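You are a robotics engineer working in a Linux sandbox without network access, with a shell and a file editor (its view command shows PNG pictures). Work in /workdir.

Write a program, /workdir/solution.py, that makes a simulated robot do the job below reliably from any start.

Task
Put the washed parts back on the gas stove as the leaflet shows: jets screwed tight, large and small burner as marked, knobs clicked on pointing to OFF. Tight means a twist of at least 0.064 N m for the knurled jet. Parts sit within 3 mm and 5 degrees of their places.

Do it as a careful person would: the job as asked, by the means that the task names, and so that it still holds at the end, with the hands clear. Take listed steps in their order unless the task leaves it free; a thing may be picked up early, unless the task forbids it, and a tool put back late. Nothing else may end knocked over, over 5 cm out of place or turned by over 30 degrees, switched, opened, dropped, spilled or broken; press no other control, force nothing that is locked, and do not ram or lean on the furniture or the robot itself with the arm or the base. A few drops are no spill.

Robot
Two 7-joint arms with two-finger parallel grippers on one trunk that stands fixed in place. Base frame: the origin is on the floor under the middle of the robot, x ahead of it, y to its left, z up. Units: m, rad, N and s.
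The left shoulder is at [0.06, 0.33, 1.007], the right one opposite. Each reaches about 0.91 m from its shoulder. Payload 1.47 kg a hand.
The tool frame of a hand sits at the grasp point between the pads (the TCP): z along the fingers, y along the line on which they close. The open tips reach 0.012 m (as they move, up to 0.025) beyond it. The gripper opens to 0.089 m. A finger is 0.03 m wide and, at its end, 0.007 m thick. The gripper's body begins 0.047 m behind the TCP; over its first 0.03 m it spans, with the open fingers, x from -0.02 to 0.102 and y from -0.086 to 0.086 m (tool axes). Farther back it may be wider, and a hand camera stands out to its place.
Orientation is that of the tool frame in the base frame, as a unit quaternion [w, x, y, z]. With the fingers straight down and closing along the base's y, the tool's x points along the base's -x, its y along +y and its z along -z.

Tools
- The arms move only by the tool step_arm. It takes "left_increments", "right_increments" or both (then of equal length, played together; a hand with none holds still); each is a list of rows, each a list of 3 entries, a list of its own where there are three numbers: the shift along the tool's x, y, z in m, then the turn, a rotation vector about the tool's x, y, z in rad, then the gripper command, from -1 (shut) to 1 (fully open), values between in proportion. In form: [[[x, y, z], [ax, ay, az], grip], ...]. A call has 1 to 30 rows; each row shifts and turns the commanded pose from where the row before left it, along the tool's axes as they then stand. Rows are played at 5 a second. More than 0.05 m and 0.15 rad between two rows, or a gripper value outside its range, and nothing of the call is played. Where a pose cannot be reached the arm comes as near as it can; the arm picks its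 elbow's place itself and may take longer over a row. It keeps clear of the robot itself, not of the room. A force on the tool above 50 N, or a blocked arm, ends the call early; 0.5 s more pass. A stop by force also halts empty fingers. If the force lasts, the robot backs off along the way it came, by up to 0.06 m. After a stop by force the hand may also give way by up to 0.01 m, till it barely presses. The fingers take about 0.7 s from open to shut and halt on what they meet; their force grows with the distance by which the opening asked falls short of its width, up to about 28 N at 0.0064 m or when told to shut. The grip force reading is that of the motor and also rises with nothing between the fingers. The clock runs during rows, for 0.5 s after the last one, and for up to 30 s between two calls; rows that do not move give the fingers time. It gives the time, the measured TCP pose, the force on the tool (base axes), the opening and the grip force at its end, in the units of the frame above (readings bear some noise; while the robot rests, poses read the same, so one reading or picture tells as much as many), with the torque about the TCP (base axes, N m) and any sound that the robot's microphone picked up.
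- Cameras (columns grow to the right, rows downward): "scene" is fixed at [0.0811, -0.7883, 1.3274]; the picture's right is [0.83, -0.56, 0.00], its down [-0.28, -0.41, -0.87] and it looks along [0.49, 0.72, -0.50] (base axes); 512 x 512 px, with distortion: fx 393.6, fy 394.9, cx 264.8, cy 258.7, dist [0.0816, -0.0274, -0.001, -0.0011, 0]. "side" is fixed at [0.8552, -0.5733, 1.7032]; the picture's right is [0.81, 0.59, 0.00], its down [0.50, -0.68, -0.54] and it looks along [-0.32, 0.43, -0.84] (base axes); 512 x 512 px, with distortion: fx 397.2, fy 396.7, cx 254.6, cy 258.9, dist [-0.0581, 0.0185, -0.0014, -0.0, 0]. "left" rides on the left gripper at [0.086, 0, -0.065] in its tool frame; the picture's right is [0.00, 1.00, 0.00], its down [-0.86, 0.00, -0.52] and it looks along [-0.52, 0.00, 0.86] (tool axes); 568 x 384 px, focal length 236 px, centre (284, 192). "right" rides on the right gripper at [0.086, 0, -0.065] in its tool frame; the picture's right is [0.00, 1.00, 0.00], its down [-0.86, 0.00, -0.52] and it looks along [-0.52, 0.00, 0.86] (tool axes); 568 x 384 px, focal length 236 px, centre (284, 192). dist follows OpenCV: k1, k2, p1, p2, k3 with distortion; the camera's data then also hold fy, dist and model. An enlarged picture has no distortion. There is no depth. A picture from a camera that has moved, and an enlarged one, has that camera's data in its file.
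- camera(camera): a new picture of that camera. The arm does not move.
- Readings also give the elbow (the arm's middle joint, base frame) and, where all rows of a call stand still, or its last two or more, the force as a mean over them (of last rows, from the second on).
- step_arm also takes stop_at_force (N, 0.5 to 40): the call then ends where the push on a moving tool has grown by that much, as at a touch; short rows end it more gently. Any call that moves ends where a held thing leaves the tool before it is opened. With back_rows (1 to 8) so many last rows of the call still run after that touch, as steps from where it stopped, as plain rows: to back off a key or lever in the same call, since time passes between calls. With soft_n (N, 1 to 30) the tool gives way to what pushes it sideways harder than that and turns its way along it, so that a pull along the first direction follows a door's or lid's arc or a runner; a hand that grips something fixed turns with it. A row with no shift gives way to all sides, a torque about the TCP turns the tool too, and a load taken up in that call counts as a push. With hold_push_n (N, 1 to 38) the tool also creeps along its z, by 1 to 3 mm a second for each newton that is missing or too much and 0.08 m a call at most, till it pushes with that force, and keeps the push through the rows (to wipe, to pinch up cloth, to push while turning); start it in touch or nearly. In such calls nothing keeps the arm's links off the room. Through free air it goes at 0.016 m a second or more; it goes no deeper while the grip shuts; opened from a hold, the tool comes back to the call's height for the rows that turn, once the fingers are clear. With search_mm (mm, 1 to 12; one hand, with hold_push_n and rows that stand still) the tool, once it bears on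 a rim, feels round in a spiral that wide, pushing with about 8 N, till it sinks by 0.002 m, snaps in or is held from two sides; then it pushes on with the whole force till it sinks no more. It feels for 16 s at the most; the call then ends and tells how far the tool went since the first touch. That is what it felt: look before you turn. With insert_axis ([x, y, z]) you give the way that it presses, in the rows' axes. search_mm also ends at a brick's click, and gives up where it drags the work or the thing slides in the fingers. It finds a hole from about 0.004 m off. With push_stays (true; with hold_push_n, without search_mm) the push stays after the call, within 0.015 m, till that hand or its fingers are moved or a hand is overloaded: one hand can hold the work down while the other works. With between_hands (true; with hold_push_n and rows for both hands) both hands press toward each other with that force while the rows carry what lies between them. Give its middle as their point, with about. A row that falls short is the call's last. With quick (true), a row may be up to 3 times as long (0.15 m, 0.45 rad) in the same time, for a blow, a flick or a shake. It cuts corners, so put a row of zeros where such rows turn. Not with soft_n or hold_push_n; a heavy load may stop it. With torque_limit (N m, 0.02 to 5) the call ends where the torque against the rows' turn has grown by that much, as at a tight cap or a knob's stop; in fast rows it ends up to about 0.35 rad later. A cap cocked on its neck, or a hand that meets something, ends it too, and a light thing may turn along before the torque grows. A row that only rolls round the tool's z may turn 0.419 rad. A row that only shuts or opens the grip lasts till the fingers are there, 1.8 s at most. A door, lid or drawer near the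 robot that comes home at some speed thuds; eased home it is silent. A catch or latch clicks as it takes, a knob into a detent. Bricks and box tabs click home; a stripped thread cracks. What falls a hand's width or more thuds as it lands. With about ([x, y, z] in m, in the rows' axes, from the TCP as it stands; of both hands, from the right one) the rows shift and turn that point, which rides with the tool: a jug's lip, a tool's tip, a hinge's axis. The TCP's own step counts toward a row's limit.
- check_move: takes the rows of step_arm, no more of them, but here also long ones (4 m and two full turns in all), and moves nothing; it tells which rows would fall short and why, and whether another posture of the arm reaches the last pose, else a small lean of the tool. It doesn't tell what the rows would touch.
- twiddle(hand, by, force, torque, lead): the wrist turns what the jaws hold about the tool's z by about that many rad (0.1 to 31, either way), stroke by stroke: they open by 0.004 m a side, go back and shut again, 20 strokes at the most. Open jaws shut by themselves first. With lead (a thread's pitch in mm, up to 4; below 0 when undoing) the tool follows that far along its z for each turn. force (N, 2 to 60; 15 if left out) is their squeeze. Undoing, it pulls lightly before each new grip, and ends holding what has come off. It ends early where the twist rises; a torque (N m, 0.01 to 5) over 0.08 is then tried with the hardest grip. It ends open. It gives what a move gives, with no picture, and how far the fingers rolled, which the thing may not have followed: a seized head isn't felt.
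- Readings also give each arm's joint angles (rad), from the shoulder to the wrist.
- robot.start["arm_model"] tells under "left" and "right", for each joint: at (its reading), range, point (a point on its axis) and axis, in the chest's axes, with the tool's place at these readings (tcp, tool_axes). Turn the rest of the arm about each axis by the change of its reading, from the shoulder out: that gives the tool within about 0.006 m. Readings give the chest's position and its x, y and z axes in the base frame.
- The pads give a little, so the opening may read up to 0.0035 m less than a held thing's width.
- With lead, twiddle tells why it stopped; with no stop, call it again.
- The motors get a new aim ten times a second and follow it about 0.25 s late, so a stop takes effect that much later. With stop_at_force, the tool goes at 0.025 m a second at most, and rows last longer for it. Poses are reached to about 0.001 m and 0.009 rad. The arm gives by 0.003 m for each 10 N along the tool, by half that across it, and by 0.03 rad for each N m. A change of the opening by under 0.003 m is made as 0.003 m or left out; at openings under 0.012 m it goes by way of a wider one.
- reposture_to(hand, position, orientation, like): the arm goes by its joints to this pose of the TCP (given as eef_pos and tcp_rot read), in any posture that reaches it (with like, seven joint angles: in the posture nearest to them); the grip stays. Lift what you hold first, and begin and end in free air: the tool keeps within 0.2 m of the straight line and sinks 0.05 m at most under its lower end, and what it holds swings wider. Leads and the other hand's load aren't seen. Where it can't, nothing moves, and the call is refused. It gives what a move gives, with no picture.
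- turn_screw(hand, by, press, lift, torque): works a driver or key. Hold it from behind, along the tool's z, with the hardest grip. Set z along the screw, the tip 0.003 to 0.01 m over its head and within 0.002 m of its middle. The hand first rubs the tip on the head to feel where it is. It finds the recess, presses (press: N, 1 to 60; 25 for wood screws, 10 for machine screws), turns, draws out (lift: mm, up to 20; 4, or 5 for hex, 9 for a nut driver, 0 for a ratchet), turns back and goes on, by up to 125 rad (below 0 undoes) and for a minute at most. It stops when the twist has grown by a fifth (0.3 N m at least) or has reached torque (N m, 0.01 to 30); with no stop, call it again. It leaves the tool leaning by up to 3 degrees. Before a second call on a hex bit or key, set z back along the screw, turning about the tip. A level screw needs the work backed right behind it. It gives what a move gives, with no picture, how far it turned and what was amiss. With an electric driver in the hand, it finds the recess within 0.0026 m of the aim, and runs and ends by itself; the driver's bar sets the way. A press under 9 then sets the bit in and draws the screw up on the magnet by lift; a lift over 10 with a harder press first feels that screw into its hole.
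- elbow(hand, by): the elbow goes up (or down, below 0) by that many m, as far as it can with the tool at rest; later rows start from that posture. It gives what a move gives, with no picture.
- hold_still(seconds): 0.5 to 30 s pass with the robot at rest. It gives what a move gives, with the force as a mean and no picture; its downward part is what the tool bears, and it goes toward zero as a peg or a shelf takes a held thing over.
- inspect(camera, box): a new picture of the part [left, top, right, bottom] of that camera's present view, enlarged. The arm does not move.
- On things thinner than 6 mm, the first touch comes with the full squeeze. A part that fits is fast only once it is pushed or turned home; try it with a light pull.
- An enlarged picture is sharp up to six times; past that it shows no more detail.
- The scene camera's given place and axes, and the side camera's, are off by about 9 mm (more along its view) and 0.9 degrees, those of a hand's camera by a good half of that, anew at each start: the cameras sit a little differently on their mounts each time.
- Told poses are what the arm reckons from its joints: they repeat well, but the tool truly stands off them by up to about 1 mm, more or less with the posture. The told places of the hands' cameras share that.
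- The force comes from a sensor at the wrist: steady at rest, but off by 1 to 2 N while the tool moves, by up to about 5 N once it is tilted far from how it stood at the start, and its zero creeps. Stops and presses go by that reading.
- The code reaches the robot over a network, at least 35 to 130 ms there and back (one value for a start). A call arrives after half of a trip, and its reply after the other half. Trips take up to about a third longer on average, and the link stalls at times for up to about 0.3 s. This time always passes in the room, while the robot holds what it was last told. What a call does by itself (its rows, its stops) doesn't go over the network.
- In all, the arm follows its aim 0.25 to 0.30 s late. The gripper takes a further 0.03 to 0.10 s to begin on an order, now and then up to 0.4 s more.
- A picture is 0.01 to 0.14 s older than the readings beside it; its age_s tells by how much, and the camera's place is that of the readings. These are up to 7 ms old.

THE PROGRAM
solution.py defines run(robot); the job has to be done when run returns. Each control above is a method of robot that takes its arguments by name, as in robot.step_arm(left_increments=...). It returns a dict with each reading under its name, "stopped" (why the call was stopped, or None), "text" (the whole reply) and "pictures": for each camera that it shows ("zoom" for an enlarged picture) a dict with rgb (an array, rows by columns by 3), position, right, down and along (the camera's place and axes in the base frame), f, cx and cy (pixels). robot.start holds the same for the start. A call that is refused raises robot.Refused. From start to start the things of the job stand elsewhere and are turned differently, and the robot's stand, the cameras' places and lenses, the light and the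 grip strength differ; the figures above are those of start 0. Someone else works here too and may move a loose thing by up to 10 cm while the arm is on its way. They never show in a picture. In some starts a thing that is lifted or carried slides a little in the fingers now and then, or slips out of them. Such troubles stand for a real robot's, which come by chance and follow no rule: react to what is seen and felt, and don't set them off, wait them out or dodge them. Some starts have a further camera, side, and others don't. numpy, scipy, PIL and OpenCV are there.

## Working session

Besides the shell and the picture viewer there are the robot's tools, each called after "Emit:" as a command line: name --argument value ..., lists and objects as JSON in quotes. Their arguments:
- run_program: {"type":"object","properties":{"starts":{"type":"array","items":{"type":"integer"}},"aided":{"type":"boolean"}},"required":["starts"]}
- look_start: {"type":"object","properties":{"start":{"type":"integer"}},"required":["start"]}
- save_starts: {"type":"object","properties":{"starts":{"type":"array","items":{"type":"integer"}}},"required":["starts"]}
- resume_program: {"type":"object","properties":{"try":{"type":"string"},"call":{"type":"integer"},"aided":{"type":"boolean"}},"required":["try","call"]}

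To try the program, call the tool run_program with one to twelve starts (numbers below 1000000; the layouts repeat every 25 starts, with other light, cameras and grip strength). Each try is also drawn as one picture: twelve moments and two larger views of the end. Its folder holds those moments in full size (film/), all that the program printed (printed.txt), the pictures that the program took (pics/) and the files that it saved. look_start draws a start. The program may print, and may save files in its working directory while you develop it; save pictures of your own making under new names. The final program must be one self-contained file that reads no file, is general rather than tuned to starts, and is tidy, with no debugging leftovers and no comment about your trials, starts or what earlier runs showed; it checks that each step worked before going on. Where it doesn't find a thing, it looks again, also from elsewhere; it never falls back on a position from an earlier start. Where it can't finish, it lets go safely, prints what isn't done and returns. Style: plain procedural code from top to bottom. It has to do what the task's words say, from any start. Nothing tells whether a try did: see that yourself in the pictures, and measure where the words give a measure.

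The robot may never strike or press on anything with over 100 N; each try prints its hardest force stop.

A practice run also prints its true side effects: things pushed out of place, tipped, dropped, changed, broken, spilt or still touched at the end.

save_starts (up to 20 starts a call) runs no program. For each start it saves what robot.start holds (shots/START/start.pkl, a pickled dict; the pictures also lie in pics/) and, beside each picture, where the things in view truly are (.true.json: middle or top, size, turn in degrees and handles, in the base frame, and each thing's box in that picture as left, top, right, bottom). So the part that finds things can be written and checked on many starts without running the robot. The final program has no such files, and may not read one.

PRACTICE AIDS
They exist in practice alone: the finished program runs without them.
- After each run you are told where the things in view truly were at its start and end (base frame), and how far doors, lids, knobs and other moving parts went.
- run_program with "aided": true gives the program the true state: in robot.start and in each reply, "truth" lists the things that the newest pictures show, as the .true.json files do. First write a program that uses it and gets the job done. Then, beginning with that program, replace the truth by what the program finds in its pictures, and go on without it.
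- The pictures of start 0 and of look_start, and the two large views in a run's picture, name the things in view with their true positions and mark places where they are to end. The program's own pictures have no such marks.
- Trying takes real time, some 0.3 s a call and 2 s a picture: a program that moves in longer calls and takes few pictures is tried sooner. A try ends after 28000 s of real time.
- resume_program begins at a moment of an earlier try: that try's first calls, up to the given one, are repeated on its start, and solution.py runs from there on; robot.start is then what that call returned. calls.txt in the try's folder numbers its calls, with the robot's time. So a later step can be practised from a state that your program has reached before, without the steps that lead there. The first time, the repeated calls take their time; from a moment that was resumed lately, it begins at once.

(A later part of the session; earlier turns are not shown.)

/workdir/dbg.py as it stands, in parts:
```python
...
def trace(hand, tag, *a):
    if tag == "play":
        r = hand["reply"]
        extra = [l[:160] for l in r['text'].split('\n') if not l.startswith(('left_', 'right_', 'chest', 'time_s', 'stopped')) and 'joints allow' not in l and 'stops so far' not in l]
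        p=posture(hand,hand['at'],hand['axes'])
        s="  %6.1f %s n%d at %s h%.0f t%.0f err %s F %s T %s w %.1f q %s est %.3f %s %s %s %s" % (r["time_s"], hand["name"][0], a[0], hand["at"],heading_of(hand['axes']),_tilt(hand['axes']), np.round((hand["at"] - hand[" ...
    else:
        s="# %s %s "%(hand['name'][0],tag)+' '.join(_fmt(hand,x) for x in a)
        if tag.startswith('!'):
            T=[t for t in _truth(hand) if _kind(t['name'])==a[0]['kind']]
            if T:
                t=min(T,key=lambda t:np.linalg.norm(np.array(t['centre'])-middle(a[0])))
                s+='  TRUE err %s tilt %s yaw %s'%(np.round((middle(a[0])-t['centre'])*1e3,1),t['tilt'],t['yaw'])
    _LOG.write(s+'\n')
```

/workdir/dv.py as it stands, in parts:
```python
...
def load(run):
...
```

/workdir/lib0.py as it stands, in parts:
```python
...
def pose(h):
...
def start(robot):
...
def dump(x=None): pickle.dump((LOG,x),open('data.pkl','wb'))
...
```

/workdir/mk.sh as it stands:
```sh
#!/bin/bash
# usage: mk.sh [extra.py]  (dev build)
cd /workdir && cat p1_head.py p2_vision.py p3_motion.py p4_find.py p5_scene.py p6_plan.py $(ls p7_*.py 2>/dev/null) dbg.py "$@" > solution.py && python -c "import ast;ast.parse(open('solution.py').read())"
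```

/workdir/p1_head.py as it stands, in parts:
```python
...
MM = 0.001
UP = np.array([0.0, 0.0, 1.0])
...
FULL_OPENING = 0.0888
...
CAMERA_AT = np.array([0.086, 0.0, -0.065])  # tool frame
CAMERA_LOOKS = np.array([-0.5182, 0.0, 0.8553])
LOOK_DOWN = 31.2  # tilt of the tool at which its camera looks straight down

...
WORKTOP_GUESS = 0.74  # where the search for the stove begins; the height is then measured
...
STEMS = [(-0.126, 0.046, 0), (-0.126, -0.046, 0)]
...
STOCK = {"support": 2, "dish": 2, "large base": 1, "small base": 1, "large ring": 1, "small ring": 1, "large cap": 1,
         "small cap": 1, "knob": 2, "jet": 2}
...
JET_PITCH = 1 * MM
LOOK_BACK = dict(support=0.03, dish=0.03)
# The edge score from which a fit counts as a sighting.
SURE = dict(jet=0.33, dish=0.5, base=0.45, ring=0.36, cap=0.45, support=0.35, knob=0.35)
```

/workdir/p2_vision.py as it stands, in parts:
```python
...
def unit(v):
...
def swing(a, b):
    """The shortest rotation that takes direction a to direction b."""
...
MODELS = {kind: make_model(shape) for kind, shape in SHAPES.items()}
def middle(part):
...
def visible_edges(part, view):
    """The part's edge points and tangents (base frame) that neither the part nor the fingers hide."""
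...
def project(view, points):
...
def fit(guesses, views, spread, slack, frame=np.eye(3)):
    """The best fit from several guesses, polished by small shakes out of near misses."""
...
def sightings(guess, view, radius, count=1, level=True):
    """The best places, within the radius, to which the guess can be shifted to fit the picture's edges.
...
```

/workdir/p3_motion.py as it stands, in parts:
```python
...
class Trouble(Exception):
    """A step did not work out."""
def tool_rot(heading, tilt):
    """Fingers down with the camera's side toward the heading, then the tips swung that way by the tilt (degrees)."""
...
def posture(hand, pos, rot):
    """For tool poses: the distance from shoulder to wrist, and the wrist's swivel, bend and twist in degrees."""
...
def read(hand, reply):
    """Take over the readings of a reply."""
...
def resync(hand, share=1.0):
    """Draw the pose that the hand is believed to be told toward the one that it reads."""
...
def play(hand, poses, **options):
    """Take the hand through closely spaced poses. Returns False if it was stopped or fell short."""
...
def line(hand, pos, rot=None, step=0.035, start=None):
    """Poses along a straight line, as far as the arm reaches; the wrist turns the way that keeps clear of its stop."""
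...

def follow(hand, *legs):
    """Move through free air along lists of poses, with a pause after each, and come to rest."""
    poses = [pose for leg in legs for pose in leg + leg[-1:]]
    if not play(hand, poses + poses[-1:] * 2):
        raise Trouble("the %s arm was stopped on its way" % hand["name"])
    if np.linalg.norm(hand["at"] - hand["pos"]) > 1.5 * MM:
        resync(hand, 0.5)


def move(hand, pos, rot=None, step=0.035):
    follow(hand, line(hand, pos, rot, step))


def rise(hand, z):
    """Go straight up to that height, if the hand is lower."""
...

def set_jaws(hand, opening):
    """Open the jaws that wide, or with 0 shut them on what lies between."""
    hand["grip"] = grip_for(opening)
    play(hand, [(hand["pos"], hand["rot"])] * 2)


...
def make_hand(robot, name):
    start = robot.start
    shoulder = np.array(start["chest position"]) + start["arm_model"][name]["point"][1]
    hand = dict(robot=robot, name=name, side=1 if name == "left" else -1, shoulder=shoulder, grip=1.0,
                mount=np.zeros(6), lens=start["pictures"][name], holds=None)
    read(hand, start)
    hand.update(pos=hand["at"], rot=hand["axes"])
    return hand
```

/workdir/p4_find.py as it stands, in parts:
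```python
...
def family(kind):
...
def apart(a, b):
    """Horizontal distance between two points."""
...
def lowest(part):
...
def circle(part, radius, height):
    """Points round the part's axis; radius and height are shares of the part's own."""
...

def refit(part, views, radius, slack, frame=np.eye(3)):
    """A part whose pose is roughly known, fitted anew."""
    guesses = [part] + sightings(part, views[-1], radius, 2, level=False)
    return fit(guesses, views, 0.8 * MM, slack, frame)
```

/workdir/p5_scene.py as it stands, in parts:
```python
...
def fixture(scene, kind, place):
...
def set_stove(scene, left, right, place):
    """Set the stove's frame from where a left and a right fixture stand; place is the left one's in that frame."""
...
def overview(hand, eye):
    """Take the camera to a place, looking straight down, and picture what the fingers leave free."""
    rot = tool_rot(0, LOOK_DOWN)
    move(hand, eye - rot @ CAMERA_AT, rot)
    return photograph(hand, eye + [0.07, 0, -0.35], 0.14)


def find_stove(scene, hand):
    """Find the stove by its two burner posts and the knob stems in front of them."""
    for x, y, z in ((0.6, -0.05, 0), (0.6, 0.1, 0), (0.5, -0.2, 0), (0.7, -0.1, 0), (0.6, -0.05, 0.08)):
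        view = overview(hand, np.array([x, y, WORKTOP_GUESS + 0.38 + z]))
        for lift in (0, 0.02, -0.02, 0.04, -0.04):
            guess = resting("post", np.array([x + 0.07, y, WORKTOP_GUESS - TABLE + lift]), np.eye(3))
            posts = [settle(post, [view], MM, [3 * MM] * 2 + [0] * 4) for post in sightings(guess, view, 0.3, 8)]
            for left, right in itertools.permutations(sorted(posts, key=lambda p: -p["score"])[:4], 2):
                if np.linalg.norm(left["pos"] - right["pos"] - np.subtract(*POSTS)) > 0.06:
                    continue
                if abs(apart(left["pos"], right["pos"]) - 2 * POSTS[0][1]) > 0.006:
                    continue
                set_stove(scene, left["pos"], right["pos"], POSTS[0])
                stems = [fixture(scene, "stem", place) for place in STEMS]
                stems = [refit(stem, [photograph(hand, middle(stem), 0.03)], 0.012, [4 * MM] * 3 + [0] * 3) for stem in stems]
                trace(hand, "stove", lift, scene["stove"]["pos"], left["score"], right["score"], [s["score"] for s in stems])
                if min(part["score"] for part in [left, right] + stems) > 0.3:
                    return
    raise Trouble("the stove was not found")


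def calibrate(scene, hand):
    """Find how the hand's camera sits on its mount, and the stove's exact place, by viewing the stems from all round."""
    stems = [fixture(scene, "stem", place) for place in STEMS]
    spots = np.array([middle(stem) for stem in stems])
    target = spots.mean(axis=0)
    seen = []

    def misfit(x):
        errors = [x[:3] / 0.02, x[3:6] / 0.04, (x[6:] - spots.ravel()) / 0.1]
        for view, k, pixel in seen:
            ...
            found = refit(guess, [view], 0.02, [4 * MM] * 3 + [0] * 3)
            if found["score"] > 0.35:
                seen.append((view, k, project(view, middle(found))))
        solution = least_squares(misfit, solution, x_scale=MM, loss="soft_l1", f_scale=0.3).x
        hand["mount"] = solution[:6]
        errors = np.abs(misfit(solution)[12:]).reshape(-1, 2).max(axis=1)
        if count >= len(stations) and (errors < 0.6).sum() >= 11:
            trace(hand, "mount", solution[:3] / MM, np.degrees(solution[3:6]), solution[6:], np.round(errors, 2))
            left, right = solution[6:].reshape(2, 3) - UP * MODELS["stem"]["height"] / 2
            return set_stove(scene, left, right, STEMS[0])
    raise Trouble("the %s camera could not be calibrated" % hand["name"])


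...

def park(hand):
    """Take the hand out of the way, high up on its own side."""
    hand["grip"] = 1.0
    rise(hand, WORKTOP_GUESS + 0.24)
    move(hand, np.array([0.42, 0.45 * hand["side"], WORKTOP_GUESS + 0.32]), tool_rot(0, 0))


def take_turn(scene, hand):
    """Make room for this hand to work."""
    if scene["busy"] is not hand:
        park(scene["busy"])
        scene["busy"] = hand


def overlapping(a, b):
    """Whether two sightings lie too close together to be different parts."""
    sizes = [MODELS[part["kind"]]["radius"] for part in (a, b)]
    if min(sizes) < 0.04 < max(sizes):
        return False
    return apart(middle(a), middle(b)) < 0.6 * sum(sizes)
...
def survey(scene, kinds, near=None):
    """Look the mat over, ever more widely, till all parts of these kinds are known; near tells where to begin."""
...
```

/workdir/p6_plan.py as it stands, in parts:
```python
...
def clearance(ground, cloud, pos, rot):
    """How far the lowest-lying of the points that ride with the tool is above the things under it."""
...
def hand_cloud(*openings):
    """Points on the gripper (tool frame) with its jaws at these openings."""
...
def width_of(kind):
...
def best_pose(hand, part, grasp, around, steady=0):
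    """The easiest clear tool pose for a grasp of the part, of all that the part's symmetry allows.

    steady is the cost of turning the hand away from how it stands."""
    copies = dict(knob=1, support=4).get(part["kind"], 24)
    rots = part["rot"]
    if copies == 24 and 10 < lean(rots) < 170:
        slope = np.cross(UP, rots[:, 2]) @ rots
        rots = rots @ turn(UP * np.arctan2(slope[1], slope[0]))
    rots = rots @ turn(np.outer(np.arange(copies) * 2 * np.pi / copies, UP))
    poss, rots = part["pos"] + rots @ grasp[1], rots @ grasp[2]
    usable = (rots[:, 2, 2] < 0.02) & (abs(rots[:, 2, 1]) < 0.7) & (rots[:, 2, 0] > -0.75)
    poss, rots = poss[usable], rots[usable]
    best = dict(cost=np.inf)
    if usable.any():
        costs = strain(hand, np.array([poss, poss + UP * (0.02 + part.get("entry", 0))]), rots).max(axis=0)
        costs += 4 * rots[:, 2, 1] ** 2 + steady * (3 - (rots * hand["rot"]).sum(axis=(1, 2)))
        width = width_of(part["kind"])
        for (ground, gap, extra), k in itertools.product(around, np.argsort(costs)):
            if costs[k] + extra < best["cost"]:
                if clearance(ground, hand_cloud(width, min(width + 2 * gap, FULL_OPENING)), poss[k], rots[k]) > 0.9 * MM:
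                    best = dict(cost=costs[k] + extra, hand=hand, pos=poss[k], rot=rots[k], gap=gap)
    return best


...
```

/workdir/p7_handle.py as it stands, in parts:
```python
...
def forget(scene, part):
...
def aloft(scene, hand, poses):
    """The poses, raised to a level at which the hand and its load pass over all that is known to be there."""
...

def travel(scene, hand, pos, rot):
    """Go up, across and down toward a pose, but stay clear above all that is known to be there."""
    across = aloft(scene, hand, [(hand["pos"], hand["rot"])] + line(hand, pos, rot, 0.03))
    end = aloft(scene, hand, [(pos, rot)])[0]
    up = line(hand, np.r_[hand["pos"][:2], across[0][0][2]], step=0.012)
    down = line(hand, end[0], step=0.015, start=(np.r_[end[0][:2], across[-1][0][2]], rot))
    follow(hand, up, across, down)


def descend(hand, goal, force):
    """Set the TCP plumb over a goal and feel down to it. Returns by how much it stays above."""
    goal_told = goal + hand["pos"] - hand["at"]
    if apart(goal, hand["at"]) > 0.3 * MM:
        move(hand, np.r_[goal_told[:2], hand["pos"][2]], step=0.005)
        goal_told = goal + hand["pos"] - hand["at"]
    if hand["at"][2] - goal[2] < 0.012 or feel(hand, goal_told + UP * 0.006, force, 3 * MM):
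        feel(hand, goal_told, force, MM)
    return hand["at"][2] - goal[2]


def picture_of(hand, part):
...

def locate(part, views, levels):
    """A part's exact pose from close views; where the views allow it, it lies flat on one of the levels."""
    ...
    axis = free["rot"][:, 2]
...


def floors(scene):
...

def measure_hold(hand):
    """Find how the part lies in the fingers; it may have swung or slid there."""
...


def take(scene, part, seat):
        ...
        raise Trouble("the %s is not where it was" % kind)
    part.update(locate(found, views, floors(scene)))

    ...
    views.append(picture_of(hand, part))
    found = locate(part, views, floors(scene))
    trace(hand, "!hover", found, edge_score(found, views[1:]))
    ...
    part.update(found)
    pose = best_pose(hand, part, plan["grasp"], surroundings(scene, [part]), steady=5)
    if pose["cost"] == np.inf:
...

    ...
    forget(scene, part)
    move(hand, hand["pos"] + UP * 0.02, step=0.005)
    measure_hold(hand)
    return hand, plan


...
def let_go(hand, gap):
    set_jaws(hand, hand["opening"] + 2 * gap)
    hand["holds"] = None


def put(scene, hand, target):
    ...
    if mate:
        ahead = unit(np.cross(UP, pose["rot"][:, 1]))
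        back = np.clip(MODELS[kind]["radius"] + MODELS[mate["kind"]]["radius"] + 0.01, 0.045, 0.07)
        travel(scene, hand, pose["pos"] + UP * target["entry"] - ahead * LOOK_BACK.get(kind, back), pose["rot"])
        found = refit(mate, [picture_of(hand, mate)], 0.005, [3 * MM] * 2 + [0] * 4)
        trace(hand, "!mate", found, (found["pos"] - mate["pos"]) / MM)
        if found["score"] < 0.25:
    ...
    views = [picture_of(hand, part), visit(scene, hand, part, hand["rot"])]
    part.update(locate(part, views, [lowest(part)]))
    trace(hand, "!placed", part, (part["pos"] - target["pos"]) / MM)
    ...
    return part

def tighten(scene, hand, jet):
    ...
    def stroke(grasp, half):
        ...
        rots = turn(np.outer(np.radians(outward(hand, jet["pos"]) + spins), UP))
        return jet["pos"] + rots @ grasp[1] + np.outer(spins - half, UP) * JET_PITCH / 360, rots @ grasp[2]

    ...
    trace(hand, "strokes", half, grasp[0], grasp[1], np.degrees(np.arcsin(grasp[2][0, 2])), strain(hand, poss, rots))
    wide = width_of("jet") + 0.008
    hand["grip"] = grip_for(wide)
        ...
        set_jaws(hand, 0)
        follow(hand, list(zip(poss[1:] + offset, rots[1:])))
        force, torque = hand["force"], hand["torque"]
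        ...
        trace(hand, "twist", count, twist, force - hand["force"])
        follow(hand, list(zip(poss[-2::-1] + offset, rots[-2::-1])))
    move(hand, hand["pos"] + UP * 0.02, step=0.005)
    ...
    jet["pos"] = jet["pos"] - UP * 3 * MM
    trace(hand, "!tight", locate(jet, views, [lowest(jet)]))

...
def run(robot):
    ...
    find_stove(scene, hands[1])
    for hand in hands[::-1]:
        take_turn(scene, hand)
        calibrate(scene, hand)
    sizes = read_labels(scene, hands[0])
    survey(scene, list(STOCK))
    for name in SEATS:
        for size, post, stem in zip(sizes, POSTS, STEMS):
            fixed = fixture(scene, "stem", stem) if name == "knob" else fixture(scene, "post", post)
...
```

```bash
cd /workdir; python - <<'EOF'
import pickle,numpy as np
s=pickle.load(open('/workdir/shots/9/start.pkl','rb'))
m=s['arm_model']['left'];print(np.round(np.degrees(m['range'])).tolist())
s=open('dbg.py').read()
s=s.replace("        if tag.startswith('!'):\n","""        if tag.startswith('!'):
            if _VIEWS and tag!='!down':
                v=_VIEWS[-1];im=cv2.resize(v['picture']['rgb'],None,fx=1.5,fy=1.5,interpolation=cv2.INTER_CUBIC)[...,::-1].copy()
                for p in project(v,visible_edges(a[0],v)[0]): cv2.circle(im,tuple(int(q) for q in np.clip((p+.5)*1.5*16-8,-1e6,1e6)),14,(0,0,255),-1,cv2.LINE_AA,4)
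                cv2.imwrite('ov_%03d.jpg'%len(_VIEWS),im);s+=' ov%d'%len(_VIEWS)
""")
s+='''_VIEWS=[]
_photograph=photograph
def photograph(*a):
    v=_photograph(*a)
    if len(_VIEWS)>3: _VIEWS[-4]=None
    _VIEWS.append(v)
    import pickle
    pickle.dump((dict(v['picture'],rgb=cv2.imencode('.png',v['picture']['rgb'])[1]),a[0]['mount'],v['tool'],v['opening']),open('view_%03d.pkl'%len(_VIEWS),'wb'))
    return v
'''
s=s.replace("""w %.1f q %s est""","""w %.1f q %s e%.2f est""").replace("""np.degrees(hand['joints']).round().astype(int),p[0]""","""np.degrees(hand['joints']).round().astype(int),elbow_out(hand),p[0]""")
open('dbg.py','w').write(s)

s=open('p3_motion.py').read()
a=s.index('def follow('); b=s.index('def move(')
s=s[:a]+'''def follow(hand, *legs, free=True):
    """Move along lists of poses, with a pause after each, and come to rest; free tells that nothing holds the hand."""
    poses = [pose for leg in legs for pose in leg + leg[-1:]]
    if not play(hand, poses + poses[-1:] * 2):
        raise Trouble("the %s arm was stopped on its way" % hand["name"])
    if free and np.linalg.norm(hand["at"] - hand["pos"]) > 1.5 * MM:
        resync(hand, 0.5)


'''+s[b:]
s=s.replace('''def set_jaws(''','''def elbow_out(hand):
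    """How far the elbow stands to the side of the upright plane through shoulder and wrist."""
    out = unit((hand["at"] - 0.25 * hand["axes"][:, 2] - hand["shoulder"]) * [1, 1, 0])
    return np.cross(UP, out) @ (hand["reply"][hand["name"] + "_elbow"] - hand["shoulder"])


def raise_elbow(hand):
    """Bring the elbow back over the arm if it has wandered; posture() counts on that."""
    if abs(elbow_out(hand)) > 0.1:
        read(hand, hand["robot"].elbow(hand=hand["name"], by=0.2))
        trace(hand, "play", 0, "ELBOW")


def set_jaws(''')
open('p3_motion.py','w').write(s)

s=open('p5_scene.py').read()
s=s.replace('''WORKTOP_GUESS + 0.32]), tool_rot(0, 0))
''','''WORKTOP_GUESS + 0.32]), tool_rot(0, 0))
    raise_elbow(hand)
''')
s=s.replace('''    move(hand, eye - rot @ CAMERA_AT, rot)
''','''    move(hand, eye - rot @ CAMERA_AT, rot)
    raise_elbow(hand)
''') if 0 else s
open('p5_scene.py','w').write(s)

s=open('p7_handle.py').read()
s=s.replace('''    across = aloft(scene, hand, [(hand["pos"], hand["rot"])] + line(hand, pos, rot, 0.03))
''','''    raise_elbow(hand)
    across = aloft(scene, hand, [(hand["pos"], hand["rot"])] + line(hand, pos, rot, 0.03))
''')
a=s.index('def locate('); b=s.index('def measure_hold')
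s=s[:a]+'''def locate(part, views):
    """A part's exact pose from close views; where the views allow it, it stands or lies level."""
    free = refit(part, views, 0.005, [3 * MM] * 3 + [0.1] * 3)
    axis = free["rot"][:, 2]
    spin = swing(axis, unit(axis * (UP if abs(axis[2]) > 0.7 else 1 - UP)))
    level = dict(free, pos=middle(free) + spin @ (free["pos"] - middle(free)), rot=spin @ free["rot"])
    level = fit([level], views, 0.8 * MM, [3 * MM] * 3 + [0, 0, 0.1])
    trace(dict(name=" "), "locate", free, level)
    return level if level["score"] > 0.9 * free["score"] else free


'''+s[b:]
s=s.replace('locate(found, views, floors(scene))','locate(found, views)')
a=s.index('    found = locate(part, views, floors(scene))'); b=s.index('    pose = best_pose(hand, part, plan["grasp"]')
s=s[:a]+'''    found = refit(part, views[1:], 0.005, [2 * MM] * 3 + [0.05] * 3)
    trace(hand, "!near", found)
    if found["score"] < 0.8 * SURE[family(kind)]:
        forget(scene, part)
        raise Trouble("the %s is not where it was" % kind)
    part.update(locate(found, views))
    trace(hand, "!hover", part)
'''+s[b:]
s=s.replace('locate(part, views, [lowest(part)])','locate(part, views)').replace('locate(jet, views, [lowest(jet)])','locate(jet, views)')
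s=s.replace('move(hand, hand["pos"] + UP * 0.02, step=0.005)\n    measure_hold','move(hand, hand["pos"] + UP * (0.02 + MODELS[kind]["radius"] / 3), step=0.005)\n    measure_hold')
a=s.index('        ahead = unit(np.cross(UP, pose'); b=s.index('        found = refit(mate')
s=s[:a]+'''        ahead = unit(np.cross(UP, pose["rot"][:, 1]))
        back = LOOK_BACK.get(kind, max(MODELS[kind]["radius"] + MODELS[mate["kind"]]["radius"] + 0.01, 0.045))
        beside = pose["rot"][:, 1] * ((target["pos"] - pose["pos"]) @ pose["rot"][:, 1])
        travel(scene, hand, pose["pos"] + UP * target["entry"] + beside - ahead * back, pose["rot"])
'''+s[b:]
s=s.replace('''    hand["holds"] = None
''','''    if hand["holds"]["kind"] == "jet":
        hand["middle"] = hand["holds"]["pos"][1]
    hand["holds"] = None
''')
s=s.replace('''rots @ grasp[1] + np.outer''','''rots @ (grasp[1] - grasp[2][:, 1] * hand["middle"]) + np.outer''')
s=s.replace('''rots[1:])))''','''rots[1:])), free=False)''').replace('''rots[-2::-1])))''','''rots[-2::-1])), free=False)''')
s=s.replace('wide = width_of("jet") + 0.008','wide = width_of("jet") + 0.012')
s=s.replace('''    survey(scene, list(STOCK))
''','''    survey(scene, list(STOCK))
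    park(scene["busy"])
''')
open('p7_handle.py','w').write(s)
s=open('p1_head.py').read()
s=s.replace('LOOK_BACK = dict(support=0.03, dish=0.03)','LOOK_BACK = dict(support=0.03, dish=0.05)')
open('p1_head.py','w').write(s)
EOF
./mk.sh
```

```text
[[-175.0, 175.0], [-116.0, 118.0], [-175.0, 175.0], [-3.0, 181.0], [-175.0, 175.0], [-95.0, 178.0], [-175.0, 175.0]]
```

Emit:
run_program --starts '[9]' --aided true

```text
start 9: the program crashed; ended at 943 s after 579 calls; force stops 0; side effects: stove lid1 is still touched; picture: runs/015_start9/film.png
truly, at the start (base frame, m): gas stove middle [0.619, -0.01, 0.787], turned -90.0 degrees; drip dish middle [0.504, 0.298, 0.756], turned 86.0 degrees; large burner base middle [0.744, -0.456, 0.767], turned 73.0 degrees; large flame ring middle [0.618, 0.444, 0.755], turned -128.0 degrees; large burner cap middle [0.517, -0.464, 0.756], turned -17.0 degrees; pan support middle [0.665, 0.285, 0.782], turned -90.0 degrees; drip dish middle [0.445, -0.334, 0.756], turned -178.0 degrees; small burner base middle [0.695, 0.42, 0.767], turned -90.0 degrees; small flame ring middle [0.609, -0.429, 0.755], turned -179.0 degrees; small burner cap middle [0.48, 0.42, 0.756], turned -90.0 degrees; pan support middle [0.665, -0.305, 0.782], turned -90.0 degrees; knurled jet middle [0.448, 0.058, 0.759], turned -163.0 degrees; gas knob middle [0.41, -0.019, 0.761], turned 41.0 degrees; knurled jet middle [0.456, 0.184, 0.759], turned -34.0 degrees; gas knob middle [0.421, -0.151, 0.761], turned 50.0 degrees; draining board middle [0.58, -0.01, 0.748], turned -90.0 degrees
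truly, at the end (base frame, m): gas stove middle [0.618, -0.01, 0.787], turned -90.0 degrees; drip dish middle [0.649, 0.082, 0.814], turned 55.0 degrees; large burner base middle [0.649, 0.082, 0.828], turned 114.0 degrees; large flame ring middle [0.649, 0.081, 0.846], turned -174.0 degrees; large burner cap middle [0.65, 0.081, 0.852], turned -35.0 degrees; pan support middle [0.665, 0.285, 0.782], turned -90.0 degrees; drip dish middle [0.648, -0.102, 0.814], turned 166.0 degrees; small burner base middle [0.649, -0.101, 0.828], turned -150.0 degrees; small flame ring middle [0.649, -0.101, 0.846], turned -129.0 degrees; small burner cap middle [0.607, -0.075, 0.87], turned 150.0 degrees; pan support middle [0.665, -0.305, 0.782], turned -90.0 degrees; knurled jet middle [0.648, -0.102, 0.825], turned -149.0 degrees; gas knob middle [0.41, -0.019, 0.761], turned 41.0 degrees; knurled jet middle [0.648, 0.082, 0.825], turned -51.0 degrees; gas knob middle [0.421, -0.151, 0.761], turned 50.0 degrees; draining board middle [0.58, -0.01, 0.748], turned -90.0 degrees
Trying again: there is no room to take the jet
Trying again: the left arm was stopped on its way
Traceback (most recent call last):
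  File "solution.py", line 1297, in run
    install(scene, name if name in STOCK else size + " " + name, fixed)
    ~~~~~~~^^^^^^^^^^^^^^^^^^^^^^^^^^^^^^^^^^^^^^^^^^^^^^^^^^^^^^^^^^^^
  File "solution.py", line 1270, in install
    part = put(scene, hand, plan["target"])
  File "solution.py", line 1203, in put
    travel(scene, hand, pose["pos"], pose["rot"])
    ~~~~~~^^^^^^^^^^^^^^^^^^^^^^^^^^^^^^^^^^^^^^^
  File "solution.py", line 1070, in travel
    follow(hand, up, across, down)
    ~~~~~~^^^^^^^^^^^^^^^^^^^^^^^^
  File "solution.py", line 525, in follow
    raise Trouble("the %s arm was stopped on its way" % hand["name"])
<run_path>.Trouble: the left arm was stopped on its way
```

```bash
cd /workdir; cat > lg.sh <<'EOF'
#!/bin/bash
# usage: lg.sh run  -> compact summary
grep -E '^#|ELBOW|stopped|force|reach' runs/$1/log.txt | grep -vE "seen|locate|!look|!near|stop_at_force': [0-9]+}  $" | sed -E 's/\[ +/[/g; s/ +/ /g; s/ yaw [-0-9.]+//; s/TRUE err/E/' | cut -c1-${2:-170}
EOF
chmod +x lg.sh; ./lg.sh 015_start9 | grep -v twist; grep twist runs/015_start9/log.txt | awk '{printf "%s ",$5}'; tail -4 runs/015_start9/log.txt
```

```text
# r stove 0 [0.6461 -0.0089 0.808 ] 0.5497 0.5754 [0.6067 0.7424]
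# r mount [0.4448 -2.0249 1.2951] [-0.2556 -0.3512 0.056 ] [0.5233 0.0348 0.8148 0.523 -0.057 0.8151] [0.04 0.02 0.1 0.04 0.04 0.09 0.09 0.13 0.01 0.1 0.1 0.04 0.14 0.21]
# l mount [-1.6171 6.4172 -8.7731] [-0.2853 0.181 0.0069] [0.5232 0.0357 0.8165 0.5224 -0.0561 0.8165] [0.08 0.03 0.02 0.04 0.06 0.02 0.2 0.12 0.12 0.12 0.12 0.19 0.21 0.
# l labels [0.0555 -0.1434]
 95.1 l n0 at [0.42 0.4501 1.0595] h-0 t0 err [0. 0.1 -0.5] F [0.2 0.1 0.2] T [-0.03 0.02 0. ] w 88.8 q [21 -24 -32 121 -12 80 -7] e0.07 est 0.426 [0 78 -19] ELBOW left h
# l plan cost 0.0 gap 8 pick h-15 t-1 end h-31 t0 -> jet[[0.6495 0.0787 0.8198] l0.0 y-1 s-1.00] 1.9882 2
# l plan cost 0.1 gap 8 pick h-14 t0 end h-31 t0 -> jet[[0.6495 0.0787 0.8198] l0.0 y-1 s-1.00] 1.8269 2
# l !hover jet[[0.4555 0.1836 0.7493] l0.0 y1 s0.37] ov67 E [-0.5 -0.4 -0.9] tilt 0
# l !hold jet[[0.4561 0.183 0.7725] l0.6 y-14 s0.57] moved [0.4225 -0.5357 -0.9168] [-0.3814 0.0936 0.0059] ov68 E [0. 0.1 0.3] tilt 1
# l !mate post[[0.6488 0.0813 0.8085] l0.0 y-1 s0.72] [-0.774 2.6401 -0. ] ov69
# l !hold jet[[0.611 0.1018 0.8225] l0.3 y-30 s0.53] moved [-0.4388 0.6106 0.7403] [-0.218 0.0463 0.0008] ov70 E [0. -0.1 -0.8] tilt 1
# l !hold jet[[0.6494 0.0812 0.8348] l0.4 y-30 s0.56] moved [0.2989 -0.3971 -0.5744] [-0.0704 0.2542 -0.0027] ov71 E [-0.6 -0.8 -0.5] tilt 0
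 142.4 l n7 at [0.648 0.0816 0.8509] h-30 t0 err [0.9 -0.1 1.7] F [0.6 0.3 0.1] T [-0.05 0.05 0.01] w 14.9 q [31 40 -11 81 8 60 -12] e-0.02 est 0.569 [1 60 -7] {'stop_at_
# l !down jet[[0.6489 0.0818 0.8198] l0.4 y-30 s-1.00] -0.0231 E [-0.1 -0.2 0.5] tilt 0
# l !placed jet[[0.6487 0.0817 0.82 ] l0.0 y-0 s0.43] [-0.0555 0.329 0.2474] ov73 E [-0.3 -0.3 0.8] tilt 0
# l strokes 60 0.7717 [0. 0. 0.0317] 0.0 [0.1601 0.1202 0.0861 0.0577 0.0349 0.0178 0.0064 0.0007 0.0007 0.0064 0.0177 0.0348 0.0575 0.086 0.1201 0.1599]
# l !tight jet[[0.6485 0.0816 0.8164] l0.0 y0 s0.46] ov75 E [-0.5 -0.4 0.1] tilt 0
# r plan cost 0.0 gap 8 pick h30 t-0 end h14 t0 -> jet[[0.648 -0.1013 0.8198] l0.0 y-1 s-1.00] 1.9839 2
# r plan cost 0.0 gap 8 pick h15 t0 end h14 t0 -> jet[[0.648 -0.1013 0.8198] l0.0 y-1 s-1.00] 2.1638 2
# r !hover jet[[0.4481 0.0568 0.749 ] l0.0 y-1 s0.54] ov77 E [0.1 -1.2 -1.2] tilt 0
# r TROUBLE there is no room to take the jet
# r plan cost 0.0 gap 8 pick h14 t-0 end h14 t0 -> jet[[0.648 -0.1013 0.8198] l0.0 y-1 s-1.00] 2.4878 2
# r plan cost 0.0 gap 8 pick h15 t0 end h14 t0 -> jet[[0.648 -0.1013 0.8198] l0.0 y-1 s-1.00] 2.1632 2
# r !hover jet[[0.4483 0.0568 0.7492] l0.0 y-0 s0.50] ov79 E [0.3 -1.2 -1.1] tilt 0
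# r !hold jet[[0.448 0.0556 0.7713] l0.7 y-0 s0.56] moved [-0.1927 1.2276 0.7243] [0.4432 0.3678 -0.0006] ov80 E [-0.1 -1.5 -1. ] tilt 1
# r !mate post[[0.6494 -0.1029 0.8081] l0.0 y-1 s0.62] [1.406 -1.5952 -0.3681] ov81
# r !hold jet[[0.6049 -0.1135 0.824 ] l0.4 y14 s0.55] moved [-0.0222 0.3099 -0.644 ] [0.0314 -0.434 0.0014] ov82 E [-0.1 -1.5 -1.2] tilt 1
# r !hold jet[[0.6491 -0.103 0.8343] l0.5 y14 s0.54] moved [-0.034 -0.1833 0.2703] [0.0374 0.1524 -0. ] ov83 E [0. -1.1 -0.9] tilt 1
 364.4 r n7 at [0.6487 -0.1013 0.8513] h14 t0 err [0.4 0.1 1. ] F [0.1 0.6 0.5] T [-0.07 0. 0.02] w 14.9 q [23 38 -2 83 1 59 6] e0.00 est 0.562 [0 59 -7] {'stop_at_force'
# r !down jet[[0.6492 -0.1026 0.8186] l0.5 y14 s-1.00] -1.1335 E [0.1 -0.7 -0.6] tilt 0
# r !placed jet[[0.6489 -0.1029 0.8182] l0.0 y-0 s0.48] [-0.4322 -0.0609 -1.5812] ov85 E [-0.1 -0.9 -1.1] tilt 0
# r strokes 60 0.7717 [0. 0. 0.0317] 0.0 [0.1597 0.1198 0.0857 0.0573 0.0346 0.0176 0.0063 0.0007 0.0008 0.0065 0.018 0.0351 0.0579 0.0864 0.1205 0.1603]
# r !tight jet[[0.6486 -0.1032 0.8152] l0.0 y-0 s0.46] ov87 E [0.6 -1.2 -1. ] tilt 0
# l plan cost 0.0 gap 8 pick h0 t-0 end h-31 t0 -> dish[[0.6495 0.0787 0.8085] l0.0 y-1 s-1.00] 1.5651 2
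# l plan cost 0.0 gap 8 pick h0 t-0 end h-31 t0 -> dish[[0.6495 0.0787 0.8085] l0.0 y-1 s-1.00] 1.3671 2
# l !hover dish[[0.5038 0.2977 0.7499] l0.0 y0 s0.59] ov89 E [-0.2 -0.3 0.4] tilt 0
# l !hold dish[[0.5031 0.2941 0.7799] l9.9 y-0 s0.48] moved [-1.1578 1.8508 11.4269] [-9.7182 -0.2379 -0.0204] ov90 E [0.1 0.2 -0.7] tilt 10
# l !mate post[[0.6482 0.0811 0.8102] l0.0 y-1 s0.36] [-1.3128 2.4428 1.7001] ov91
# l !hold dish[[0.6379 0.1574 0.8452] l0.9 y-31 s0.50] moved [0.1577 0.3204 0.3522] [-0.7139 -0.2782 -0.0011] ov92 E [-0. -0.5 -0.3] tilt 1
# l !hold dish[[0.6476 0.0812 0.8432] l1.3 y-30 s0.58] moved [-0.2033 0.0782 2.294 ] [-0.9372 -0.8183 -0.0098] ov93 E [-0.2 -0.7 -0.3] tilt 1
# l !down dish[[0.6487 0.0809 0.8079] l1.1 y-30 s-1.00] -0.8112 E [-0.2 -0.1 -0.6] tilt 0
# l !placed dish[[0.6479 0.0809 0.8084] l0.0 y-1 s0.50] [-0.2952 -0.2864 -0.1194] ov95 E [-1.1 -1.1 0.9] tilt 0
# r plan cost 0.1 gap 8 pick h15 t-0 end h14 t0 -> dish[[0.648 -0.1013 0.8085] l0.0 y-1 s-1.00] 1.6572 2
# r plan cost 0.1 gap 8 pick h15 t-0 end h14 t0 -> dish[[0.648 -0.1013 0.8085] l0.0 y-1 s-1.00] 1.4585 2
# r !hover dish[[0.445 -0.3353 0.749 ] l0.0 y-0 s0.61] ov97 E [-0. -1.3 -0.5] tilt 0
# r !hold dish[[0.4474 -0.3401 0.7802] l9.6 y15 s0.55] moved [1.5173 3.7871 10.6899] [-9.6112 -0.5635 -0.0625] ov98 E [0.2 -1.1 -1.4] tilt 10
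# r !mate post[[0.6484 -0.1031 0.8079] l0.0 y-1 s0.42] [0.4785 -1.8395 -0.5447] ov99
# r !hold dish[[0.5982 -0.0401 0.8453] l0.4 y-0 s0.54] moved [0.1945 0.2678 -0.1546] [-0.4831 0.0885 -0.0005] ov100 E [0.1 -1.1 -1.2] tilt 1
# r !hold dish[[0.6482 -0.102 0.8446] l0.2 y-0 s0.53] moved [0.6749 -0.2643 0.1743] [-0.2225 -0.0629 -0.0003] ov101 E [0.2 -1. -0.9] tilt 0
# r !down dish[[0.6493 -0.1034 0.8074] l0.2 y-0 s-1.00] -1.0753 E [1.3 -1.4 -1.1] tilt 0
# r !placed dish[[0.6484 -0.1038 0.8071] l0.0 y-1 s0.56] [-0.0054 -0.6549 -1.3589] ov103 E [0.4 -1.8 -0.4] tilt 0
# r plan cost 0.0 gap 8 pick h-15 t11 end h29 t10 -> large base[[0.6495 0.0787 0.8115] l0.0 y-1 s-1.00] 1.229 2
# r plan cost 0.0 gap 8 pick h-15 t10 end h29 t10 -> large base[[0.6495 0.0787 0.8115] l0.0 y-1 s-1.00] 1.229 2
# r !hover large base[[0.7442 -0.4567 0.7489] l0.0 y0 s0.68] ov105 E [0.2 -0.7 -1.1] tilt 0
# r !hold large base[[0.7442 -0.4575 0.7785] l0.3 y-15 s0.54] moved [0.2503 1.0587 -0.0101] [-0.3477 -0.216 -0.0615] ov106 E [0.3 -0.4 -0.5] tilt 0
# r !mate post[[0.6488 0.0809 0.8082] l0.0 y-1 s0.42] [-0.71 2.1721 -0.2946] ov107
# r !hold large base[[0.6042 0.0514 0.8365] l0.7 y29 s0.56] moved [-1.1132 0.3728 -0.2094] [-0.0318 0.2318 -0.0058] ov108 E [0. -0.7 -1.5] tilt 1
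# r !hold large base[[0.6494 0.0812 0.8474] l0.2 y30 s0.58] moved [-0.208 -0.1267 0.1764] [-0.1007 -0.0608 -0.0176] ov109 E [0.4 -0.8 -1.6] tilt 0
# r !down large base[[0.6493 0.0805 0.81 ] l0.2 y30 s-1.00] -1.4315 E [0.3 -1.5 -1. ] tilt 0
# r !placed large base[[0.6491 0.0803 0.8094] l0.0 y-1 s0.59] [0.2656 -0.5778 -2.0917] ov111 E [0.1 -1.7 -1.6] tilt 0
# l plan cost 0.0 gap 8 pick h15 t10 end h-31 t10 -> small base[[0.648 -0.1013 0.8115] l0.0 y-1 s-1.00] 1.5288 2
# l plan cost 0.0 gap 8 pick h15 t10 end h-31 t10 -> small base[[0.648 -0.1013 0.8115] l0.0 y-1 s-1.00] 1.3285 2
# l !hover small base[[0.6948 0.4193 0.7505] l0.0 y0 s0.50] ov113 E [-0.2 -0.7 0.5] tilt 0
# l !hold small base[[0.694 0.419 0.7789] l0.7 y15 s0.59] moved [-1.0178 -0.2785 0.1566] [-0.5164 -0.4975 -0.0917] ov114 E [0.2 -0.9 -0.1] tilt 0
# l !mate post[[0.6477 -0.1023 0.8079] l0.0 y-1 s0.53] [-0.3078 -1.0255 -0.6005] ov115
# l !hold small base[[0.6178 -0.0696 0.8354] l0.5 y-45 s0.56] moved [0.1386 0.0535 0.0592] [-0.1068 0.4119 -0.0194] ov116 E [-0.3 -0.4 0.4] tilt 1
# l !hold small base[[0.648 -0.1027 0.8449] l0.5 y-45 s0.54] moved [-0.1882 -0.1259 -0.0532] [0.0077 -0.6293 0.0016] ov117 E [0.1 -0.8 -0.1] tilt 0
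# l !down small base[[0.6484 -0.1016 0.8115] l0.5 y-46 s-1.00] 0.051 E [-0.5 -0.7 0.5] tilt 0
# l !placed small base[[0.648 -0.1019 0.8109] l0.0 y-1 s0.56] [0.365 0.4503 -0.6086] ov119 E [-1. -0.9 -0.1] tilt 0
# l plan cost 0.0 gap 8 pick h15 t-0 end h-16 t0 -> large ring[[0.6491 0.0803 0.8415] l0.0 y-1 s-1.00] 2.015 2
# l plan cost 0.0 gap 8 pick h15 t0 end h-16 t0 -> large ring[[0.6491 0.0803 0.8415] l0.0 y-1 s-1.00] 1.5747 2
# l !hover large ring[[0.6175 0.4438 0.7498] l0.0 y-0 s0.56] ov121 E [-0.5 -0.2 0.3] tilt 0
# l !hold large ring[[0.618 0.444 0.7784] l0.2 y15 s0.71] moved [0.5648 -0.3054 0.0048] [-0.1229 -0.0475 0.0008] ov122 E [0. -0. -0.1] tilt 0
# l !mate large base[[0.6486 0.081 0.8102] l0.0 y-1 s0.55] [-0.4619 0.6738 0.8175] ov123 E [-0.4 -1. -0.8] tilt 0
# l !hold large ring[[0.5913 0.1147 0.8511] l0.2 y-30 s0.68] moved [0.1268 -0.0937 0.0134] [-0.121 0.249 0.0002] ov124 E [0.3 -0.3 -0.4] tilt 0
# l !hold large ring[[0.649 0.0806 0.8566] l0.1 y-30 s0.66] moved [-0.2602 0.0501 -0.2121] [0.0198 -0.1886 0.001 ] ov125 E [0.1 -0.4 0.1] tilt 0
# l !down large ring[[0.649 0.0809 0.8411] l0.2 y-30 s-1.00] -0.3723 E [0. -0.1 0.6] tilt 0
# l !placed large ring[[0.6491 0.0805 0.8412] l0.0 y-1 s0.54] [0.427 -0.4732 -0.2906] ov127 E [0.1 -0.5 0.7] tilt 0
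# r plan cost 0.0 gap 8 pick h-30 t0 end h14 t0 -> small ring[[0.648 -0.1019 0.8415] l0.0 y-1 s-1.00] 2.2319 2
# r plan cost 0.0 gap 8 pick h-30 t-0 end h14 t0 -> small ring[[0.648 -0.1019 0.8415] l0.0 y-1 s-1.00] 2.0311 2
# r !hover small ring[[0.6093 -0.4299 0.7487] l0.0 y0 s0.68] ov129 E [0.3 -0.9 -0.8] tilt 0
# r !hold small ring[[0.6091 -0.4307 0.7759] l0.3 y-30 s0.70] moved [0.0047 0.8186 -0.0865] [-0.1272 -0.2035 -0.0014] ov130 E [0.1 -0.6 -1.6] tilt 0
# r !mate small base[[0.6491 -0.1024 0.8107] l0.0 y-1 s0.56] [1.0262 -0.5628 -0.1329] ov131 E [0.1 -1.4 -0.3] tilt 0
# r !hold small ring[[0.5954 -0.1164 0.8536] l0.3 y15 s0.70] moved [-1.1742 0.3546 -0.0612] [-0.0621 0.0695 0.0012] ov132 E [0.4 -1.4 -0.9] tilt 0
# r !hold small ring[[0.6495 -0.1024 0.8571] l0.2 y15 s0.70] moved [0.2048 0.0733 0.0495] [0.0086 0.1303 0.0002] ov133 E [0.5 -1.4 -1.4] tilt 0
# r !down small ring[[0.6489 -0.1018 0.8397] l0.2 y15 s-1.00] -1.7352 E [-0.1 -0.8 -1.8] tilt 0
# r !placed small ring[[0.6486 -0.1022 0.8397] l0.0 y-0 s0.60] [-0.4212 0.2567 -1.7532] ov135 E [-0.4 -1.2 -0.8] tilt 0
# r plan cost 0.3 gap 8 pick h44 t7 end h29 t10 -> large cap[[0.6491 0.0805 0.8468] l0.0 y-1 s-1.00] 2.0778 2
# r plan cost 0.4 gap 8 pick h48 t10 end h29 t10 -> large cap[[0.6491 0.0805 0.8468] l0.0 y-1 s-1.00] 2.3264 2
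# r !hover large cap[[0.5175 -0.465 0.7482] l0.0 y3 s0.62] ov137 E [0.5 -1. -1.9] tilt 0
# r !hold large cap[[0.5181 -0.4651 0.7781] l0.8 y48 s0.64] moved [0.2183 1.3186 -0.0877] [-0.0527 0.9896 -0.0093] ov138 E [0.1 -1.2 -2.1] tilt 0
# r !mate large ring[[0.6501 0.0796 0.8412] l0.0 y-1 s0.37] [1.0585 -0.8954 -0.0078] ov139 E [1.1 -1.4 0.7] tilt 0
# r !hold large cap[[0.5911 0.0455 0.8589] l0.2 y30 s0.64] moved [0.2952 -0.1054 0.6255] [-0.1056 -0.2446 -0.015 ] ov140 E [0.1 -1.5 -2.2] tilt 1
# r !hold large cap[[0.6515 0.0795 0.8651] l0.1 y30 s0.58] moved [0.0711 -0.2463 -0.288 ] [0.0027 0.0407 0.0003] ov141 E [0.5 -1.5 -2. ] tilt 1
# r !down large cap[[0.6499 0.0801 0.8454] l0.1 y30 s-1.00] -1.3542 E [-0.1 -0.9 -1.7] tilt 1
# r !placed large cap[[0.65 0.0796 0.8441] l0.0 y-1 s0.47] [-0.0979 0.0177 -2.6411] ov143 E [0. -1.4 -2. ] tilt 0
# l plan cost 0.7 gap 8 pick h-90 t6 end h-31 t10 -> small cap[[0.6486 -0.1022 0.8468] l0.0 y-1 s-1.00] 2.5018 2
# l plan cost 0.5 gap 8 pick h90 t10 end h-31 t10 -> small cap[[0.6486 -0.1022 0.8468] l0.0 y-1 s-1.00] 2.1239 2
 912.4 l n0 at [0.4764 0.4715 0.8428] h-90 t6 err [0.1 -0.8 -0.7] F [0. -0.4 -0.2] T [0.04 -0.01 0. ] w 88.8 q [98 -10 -119 134 -3 41 -109] e0.04 est 0.369 [-10 41 -119] 
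# l !hover small cap[[0.4796 0.4201 0.7496] l0.0 y-0 s0.66] ov145 E [-0.4 0.1 -0.6] tilt 0
# l !hold small cap[[0.4794 0.4196 0.777 ] l0.5 y90 s0.56] moved [-0.5956 -0.1762 0.0667] [0.0209 0.3869 0.0037] ov146 E [0.4 -0.5 -1.2] tilt 0
# l !mate small ring[[0.6476 -0.1018 0.8402] l0.0 y-0 s0.63] [-1.0417 0.3736 0.4934] ov147 E [-1.4 -0.8 -0.3] tilt 0
# l !hold small cap[[0.6022 -0.0737 0.8569] l0.5 y-30 s0.60] moved [-0.1646 -0.2541 0.1899] [0.2273 0.0765 0.0368] ov148 E [-0.9 -0.7 -1.3] tilt 1
 941.7 l n0 at [0.6037 -0.0751 0.8854] h-30 t10 err [0.1 0.5 -0. ] F [-0.1 -0.2 -1.1] T [0.03 -0.01 0.01] w 44.8 q [175 -66 -103 75 -69 76 37] e0.14 est 0.571 [1 52 8] EL
 943.3 l n10 at [0.6076 -0.0773 0.8911] h-30 t10 err [-41.8 25.9 -0.2] F [-0.1 -0.3 -1.1] T [0.03 -0.03 0.01] w 44.8 q [175 -75 -91 72 -81 86 38] e0.15 est 0.578 [1 54 7]
# l TROUBLE the left arm was stopped on its way
-0.0103 0.0198 0.0093 0.0083 0.0 -0.0208 -0.0201 -0.01 0.06 0.1 0.0899 0.09 0.0901 0.0143 0.0138 -0.0054 0.0233 0.0144 0.0146 -0.0054 0.0079 0.1005 0.1022 0.1187 0.095 0.0935 # l !hold small cap[[ 0.6022 -0.0737  0.8569] l0.5 y-30 s0.60] moved [-0.1646 -0.2541  0.1899] [0.2273 0.0765 0.0368] ov148  TRUE err [-0.9 -0.7 -1.3] tilt 1 yaw 150.0
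   941.7 l n0 at [ 0.6037 -0.0751  0.8854] h-30 t10 err [ 0.1  0.5 -0. ] F [-0.1 -0.2 -1.1] T [ 0.03 -0.01  0.01] w 44.8 q [ 175  -66 -103   75  -69   76   37] e0.14 est 0.571 [ 1 52  8] ELBOW  left hand out of reach, approached as far as the arm can: row 1
   943.3 l n10 at [ 0.6076 -0.0773  0.8911] h-30 t10 err [-41.8  25.9  -0.2] F [-0.1 -0.3 -1.1] T [ 0.03 -0.03  0.01] w 44.8 q [175 -75 -91  72 -81  86  38] e0.15 est 0.578 [ 1 54  7]   left hand out of reach, approached as far as the arm can: row 4 (row 4: joint 1 at its end (1 is at the shoulder); short by 0.023 m and 0.0 rad)
# l TROUBLE the left arm was stopped on its way
```

```bash
cd /workdir; python - <<'EOF'
s=open('p1_head.py').read()
s=s.replace('''LOOK_DOWN = 31.2''','''HOME_JOINTS = np.radians([20, -24, -32, 121, -12, 80, -7])  # of either arm when it is parked
LOOK_DOWN = 31.2''')
open('p1_head.py','w').write(s)

s=open('p5_scene.py').read()
a=s.index('def park('); b=s.index('def take_turn')
s=s[:a]+'''def park(hand):
    """Take the hand out of the way, high up on its own side, and the arm into its usual posture."""
    home, rot = np.array([0.42, 0.45 * hand["side"], WORKTOP_GUESS + 0.32]), tool_rot(0, 0)
    try:
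        rise(hand, WORKTOP_GUESS + 0.26)
        move(hand, home, rot)
        raise_elbow(hand)
    except Trouble:
        if hand["reply"]["stopped"]:
            raise
    if np.abs(hand["joints"] - HOME_JOINTS).max() > 0.8 and hand["at"][2] > WORKTOP_GUESS + 0.2:
        x, y, z, w = Rotation.from_matrix(rot).as_quat()
        read(hand, hand["robot"].reposture_to(hand=hand["name"], position=home.tolist(), orientation=[w, x, y, z],
                                              like=HOME_JOINTS.tolist()))
        resync(hand)
        trace(hand, "play", 0, "REPOSTURE")


'''+s[b:]
s=s.replace('''"""Find how the hand's camera sits on its mount, and the stove's exact place, by viewing the stems from all round."""''','''"""Find how the hand's camera sits on its mount by viewing the stems from all round. Returns where they stand."""''')
s=s.replace('''            left, right = solution[6:].reshape(2, 3) - UP * MODELS["stem"]["height"] / 2
            return set_stove(scene, left, right, STEMS[0])
''','''            return solution[6:].reshape(2, 3) - UP * MODELS["stem"]["height"] / 2
''')
s=s.replace('''    stems = [fixture(scene, "stem", place) for place in STEMS]
    spots = np.array(''','''    take_turn(scene, hand)
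    stems = [fixture(scene, "stem", place) for place in STEMS]
    spots = np.array(''')
open('p5_scene.py','w').write(s)

s=open('p6_plan.py').read()
s=s.replace('''    steady is the cost of turning the hand away from how it stands."""''','''    steady is the cost of turning the hand away from how it stands; with it, less room will do."""''')
s=s.replace('''                if clearance(ground, hand_cloud(width, min(width + 2 * gap, FULL_OPENING)), poss[k], rots[k]) > 0.9 * MM:
''','''                room = clearance(ground, hand_cloud(width, min(width + 2 * gap, FULL_OPENING)), poss[k], rots[k])
                if room > (-1.2 if steady else 0.9) * MM:
''')
open('p6_plan.py','w').write(s)

s=open('p7_handle.py').read()
a=s.index('def travel('); b=s.index('def descend')
s=s[:a]+'''def travel(scene, hand, pos, rot):
    """Go up, across and down toward a pose, but stay clear above all that is known to be there."""
    for retry in (False, True):
        if retry or (abs(hand["joints"][2]) > 1.3 and apart(pos, hand["pos"]) > 0.15) or hand["joints"][5] < 0:
            park(hand)
        raise_elbow(hand)
        across = aloft(scene, hand, [(hand["pos"], hand["rot"])] + line(hand, pos, rot, 0.03))
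        end = aloft(scene, hand, [(pos, rot)])[0]
        up = line(hand, np.r_[hand["pos"][:2], across[0][0][2]], step=0.012)
        down = line(hand, end[0], step=0.015, start=(np.r_[end[0][:2], across[-1][0][2]], rot))
        try:
            return follow(hand, up, across, down)
        except Trouble:
            if retry or hand["reply"]["stopped"]:
                raise


'''+s[b:]
s=s.replace('''found = refit(mate, [picture_of(hand, mate)], 0.005, [3 * MM] * 2 + [0] * 4)''','''found = refit(mate, [picture_of(hand, mate)], 0.006, [3 * MM] * 2 + [0] * 4)''')
s=s.replace('''    for hand in hands[::-1]:
        take_turn(scene, hand)
        calibrate(scene, hand)
''','''    set_stove(scene, *np.mean([calibrate(scene, hand) for hand in hands[::-1]], axis=0), STEMS[0])
''')
open('p7_handle.py','w').write(s)
s=open('p4_find.py').read()
s=s.replace('sightings(part, views[-1], radius, 2, level=False)','sightings(part, views[-1], radius, 2, level=slack[2] == 0)')
s=s.replace('''def refit(part, views, radius, slack, frame=np.eye(3)):''','''def refit(part, views, radius, slack):''').replace('0.8 * MM, slack, frame)','0.8 * MM, slack)')
open('p4_find.py','w').write(s)
EOF
./mk.sh; sed -i 's/ELBOW|/ELBOW|REPOS|/' lg.sh
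```

```text
(no output)
```

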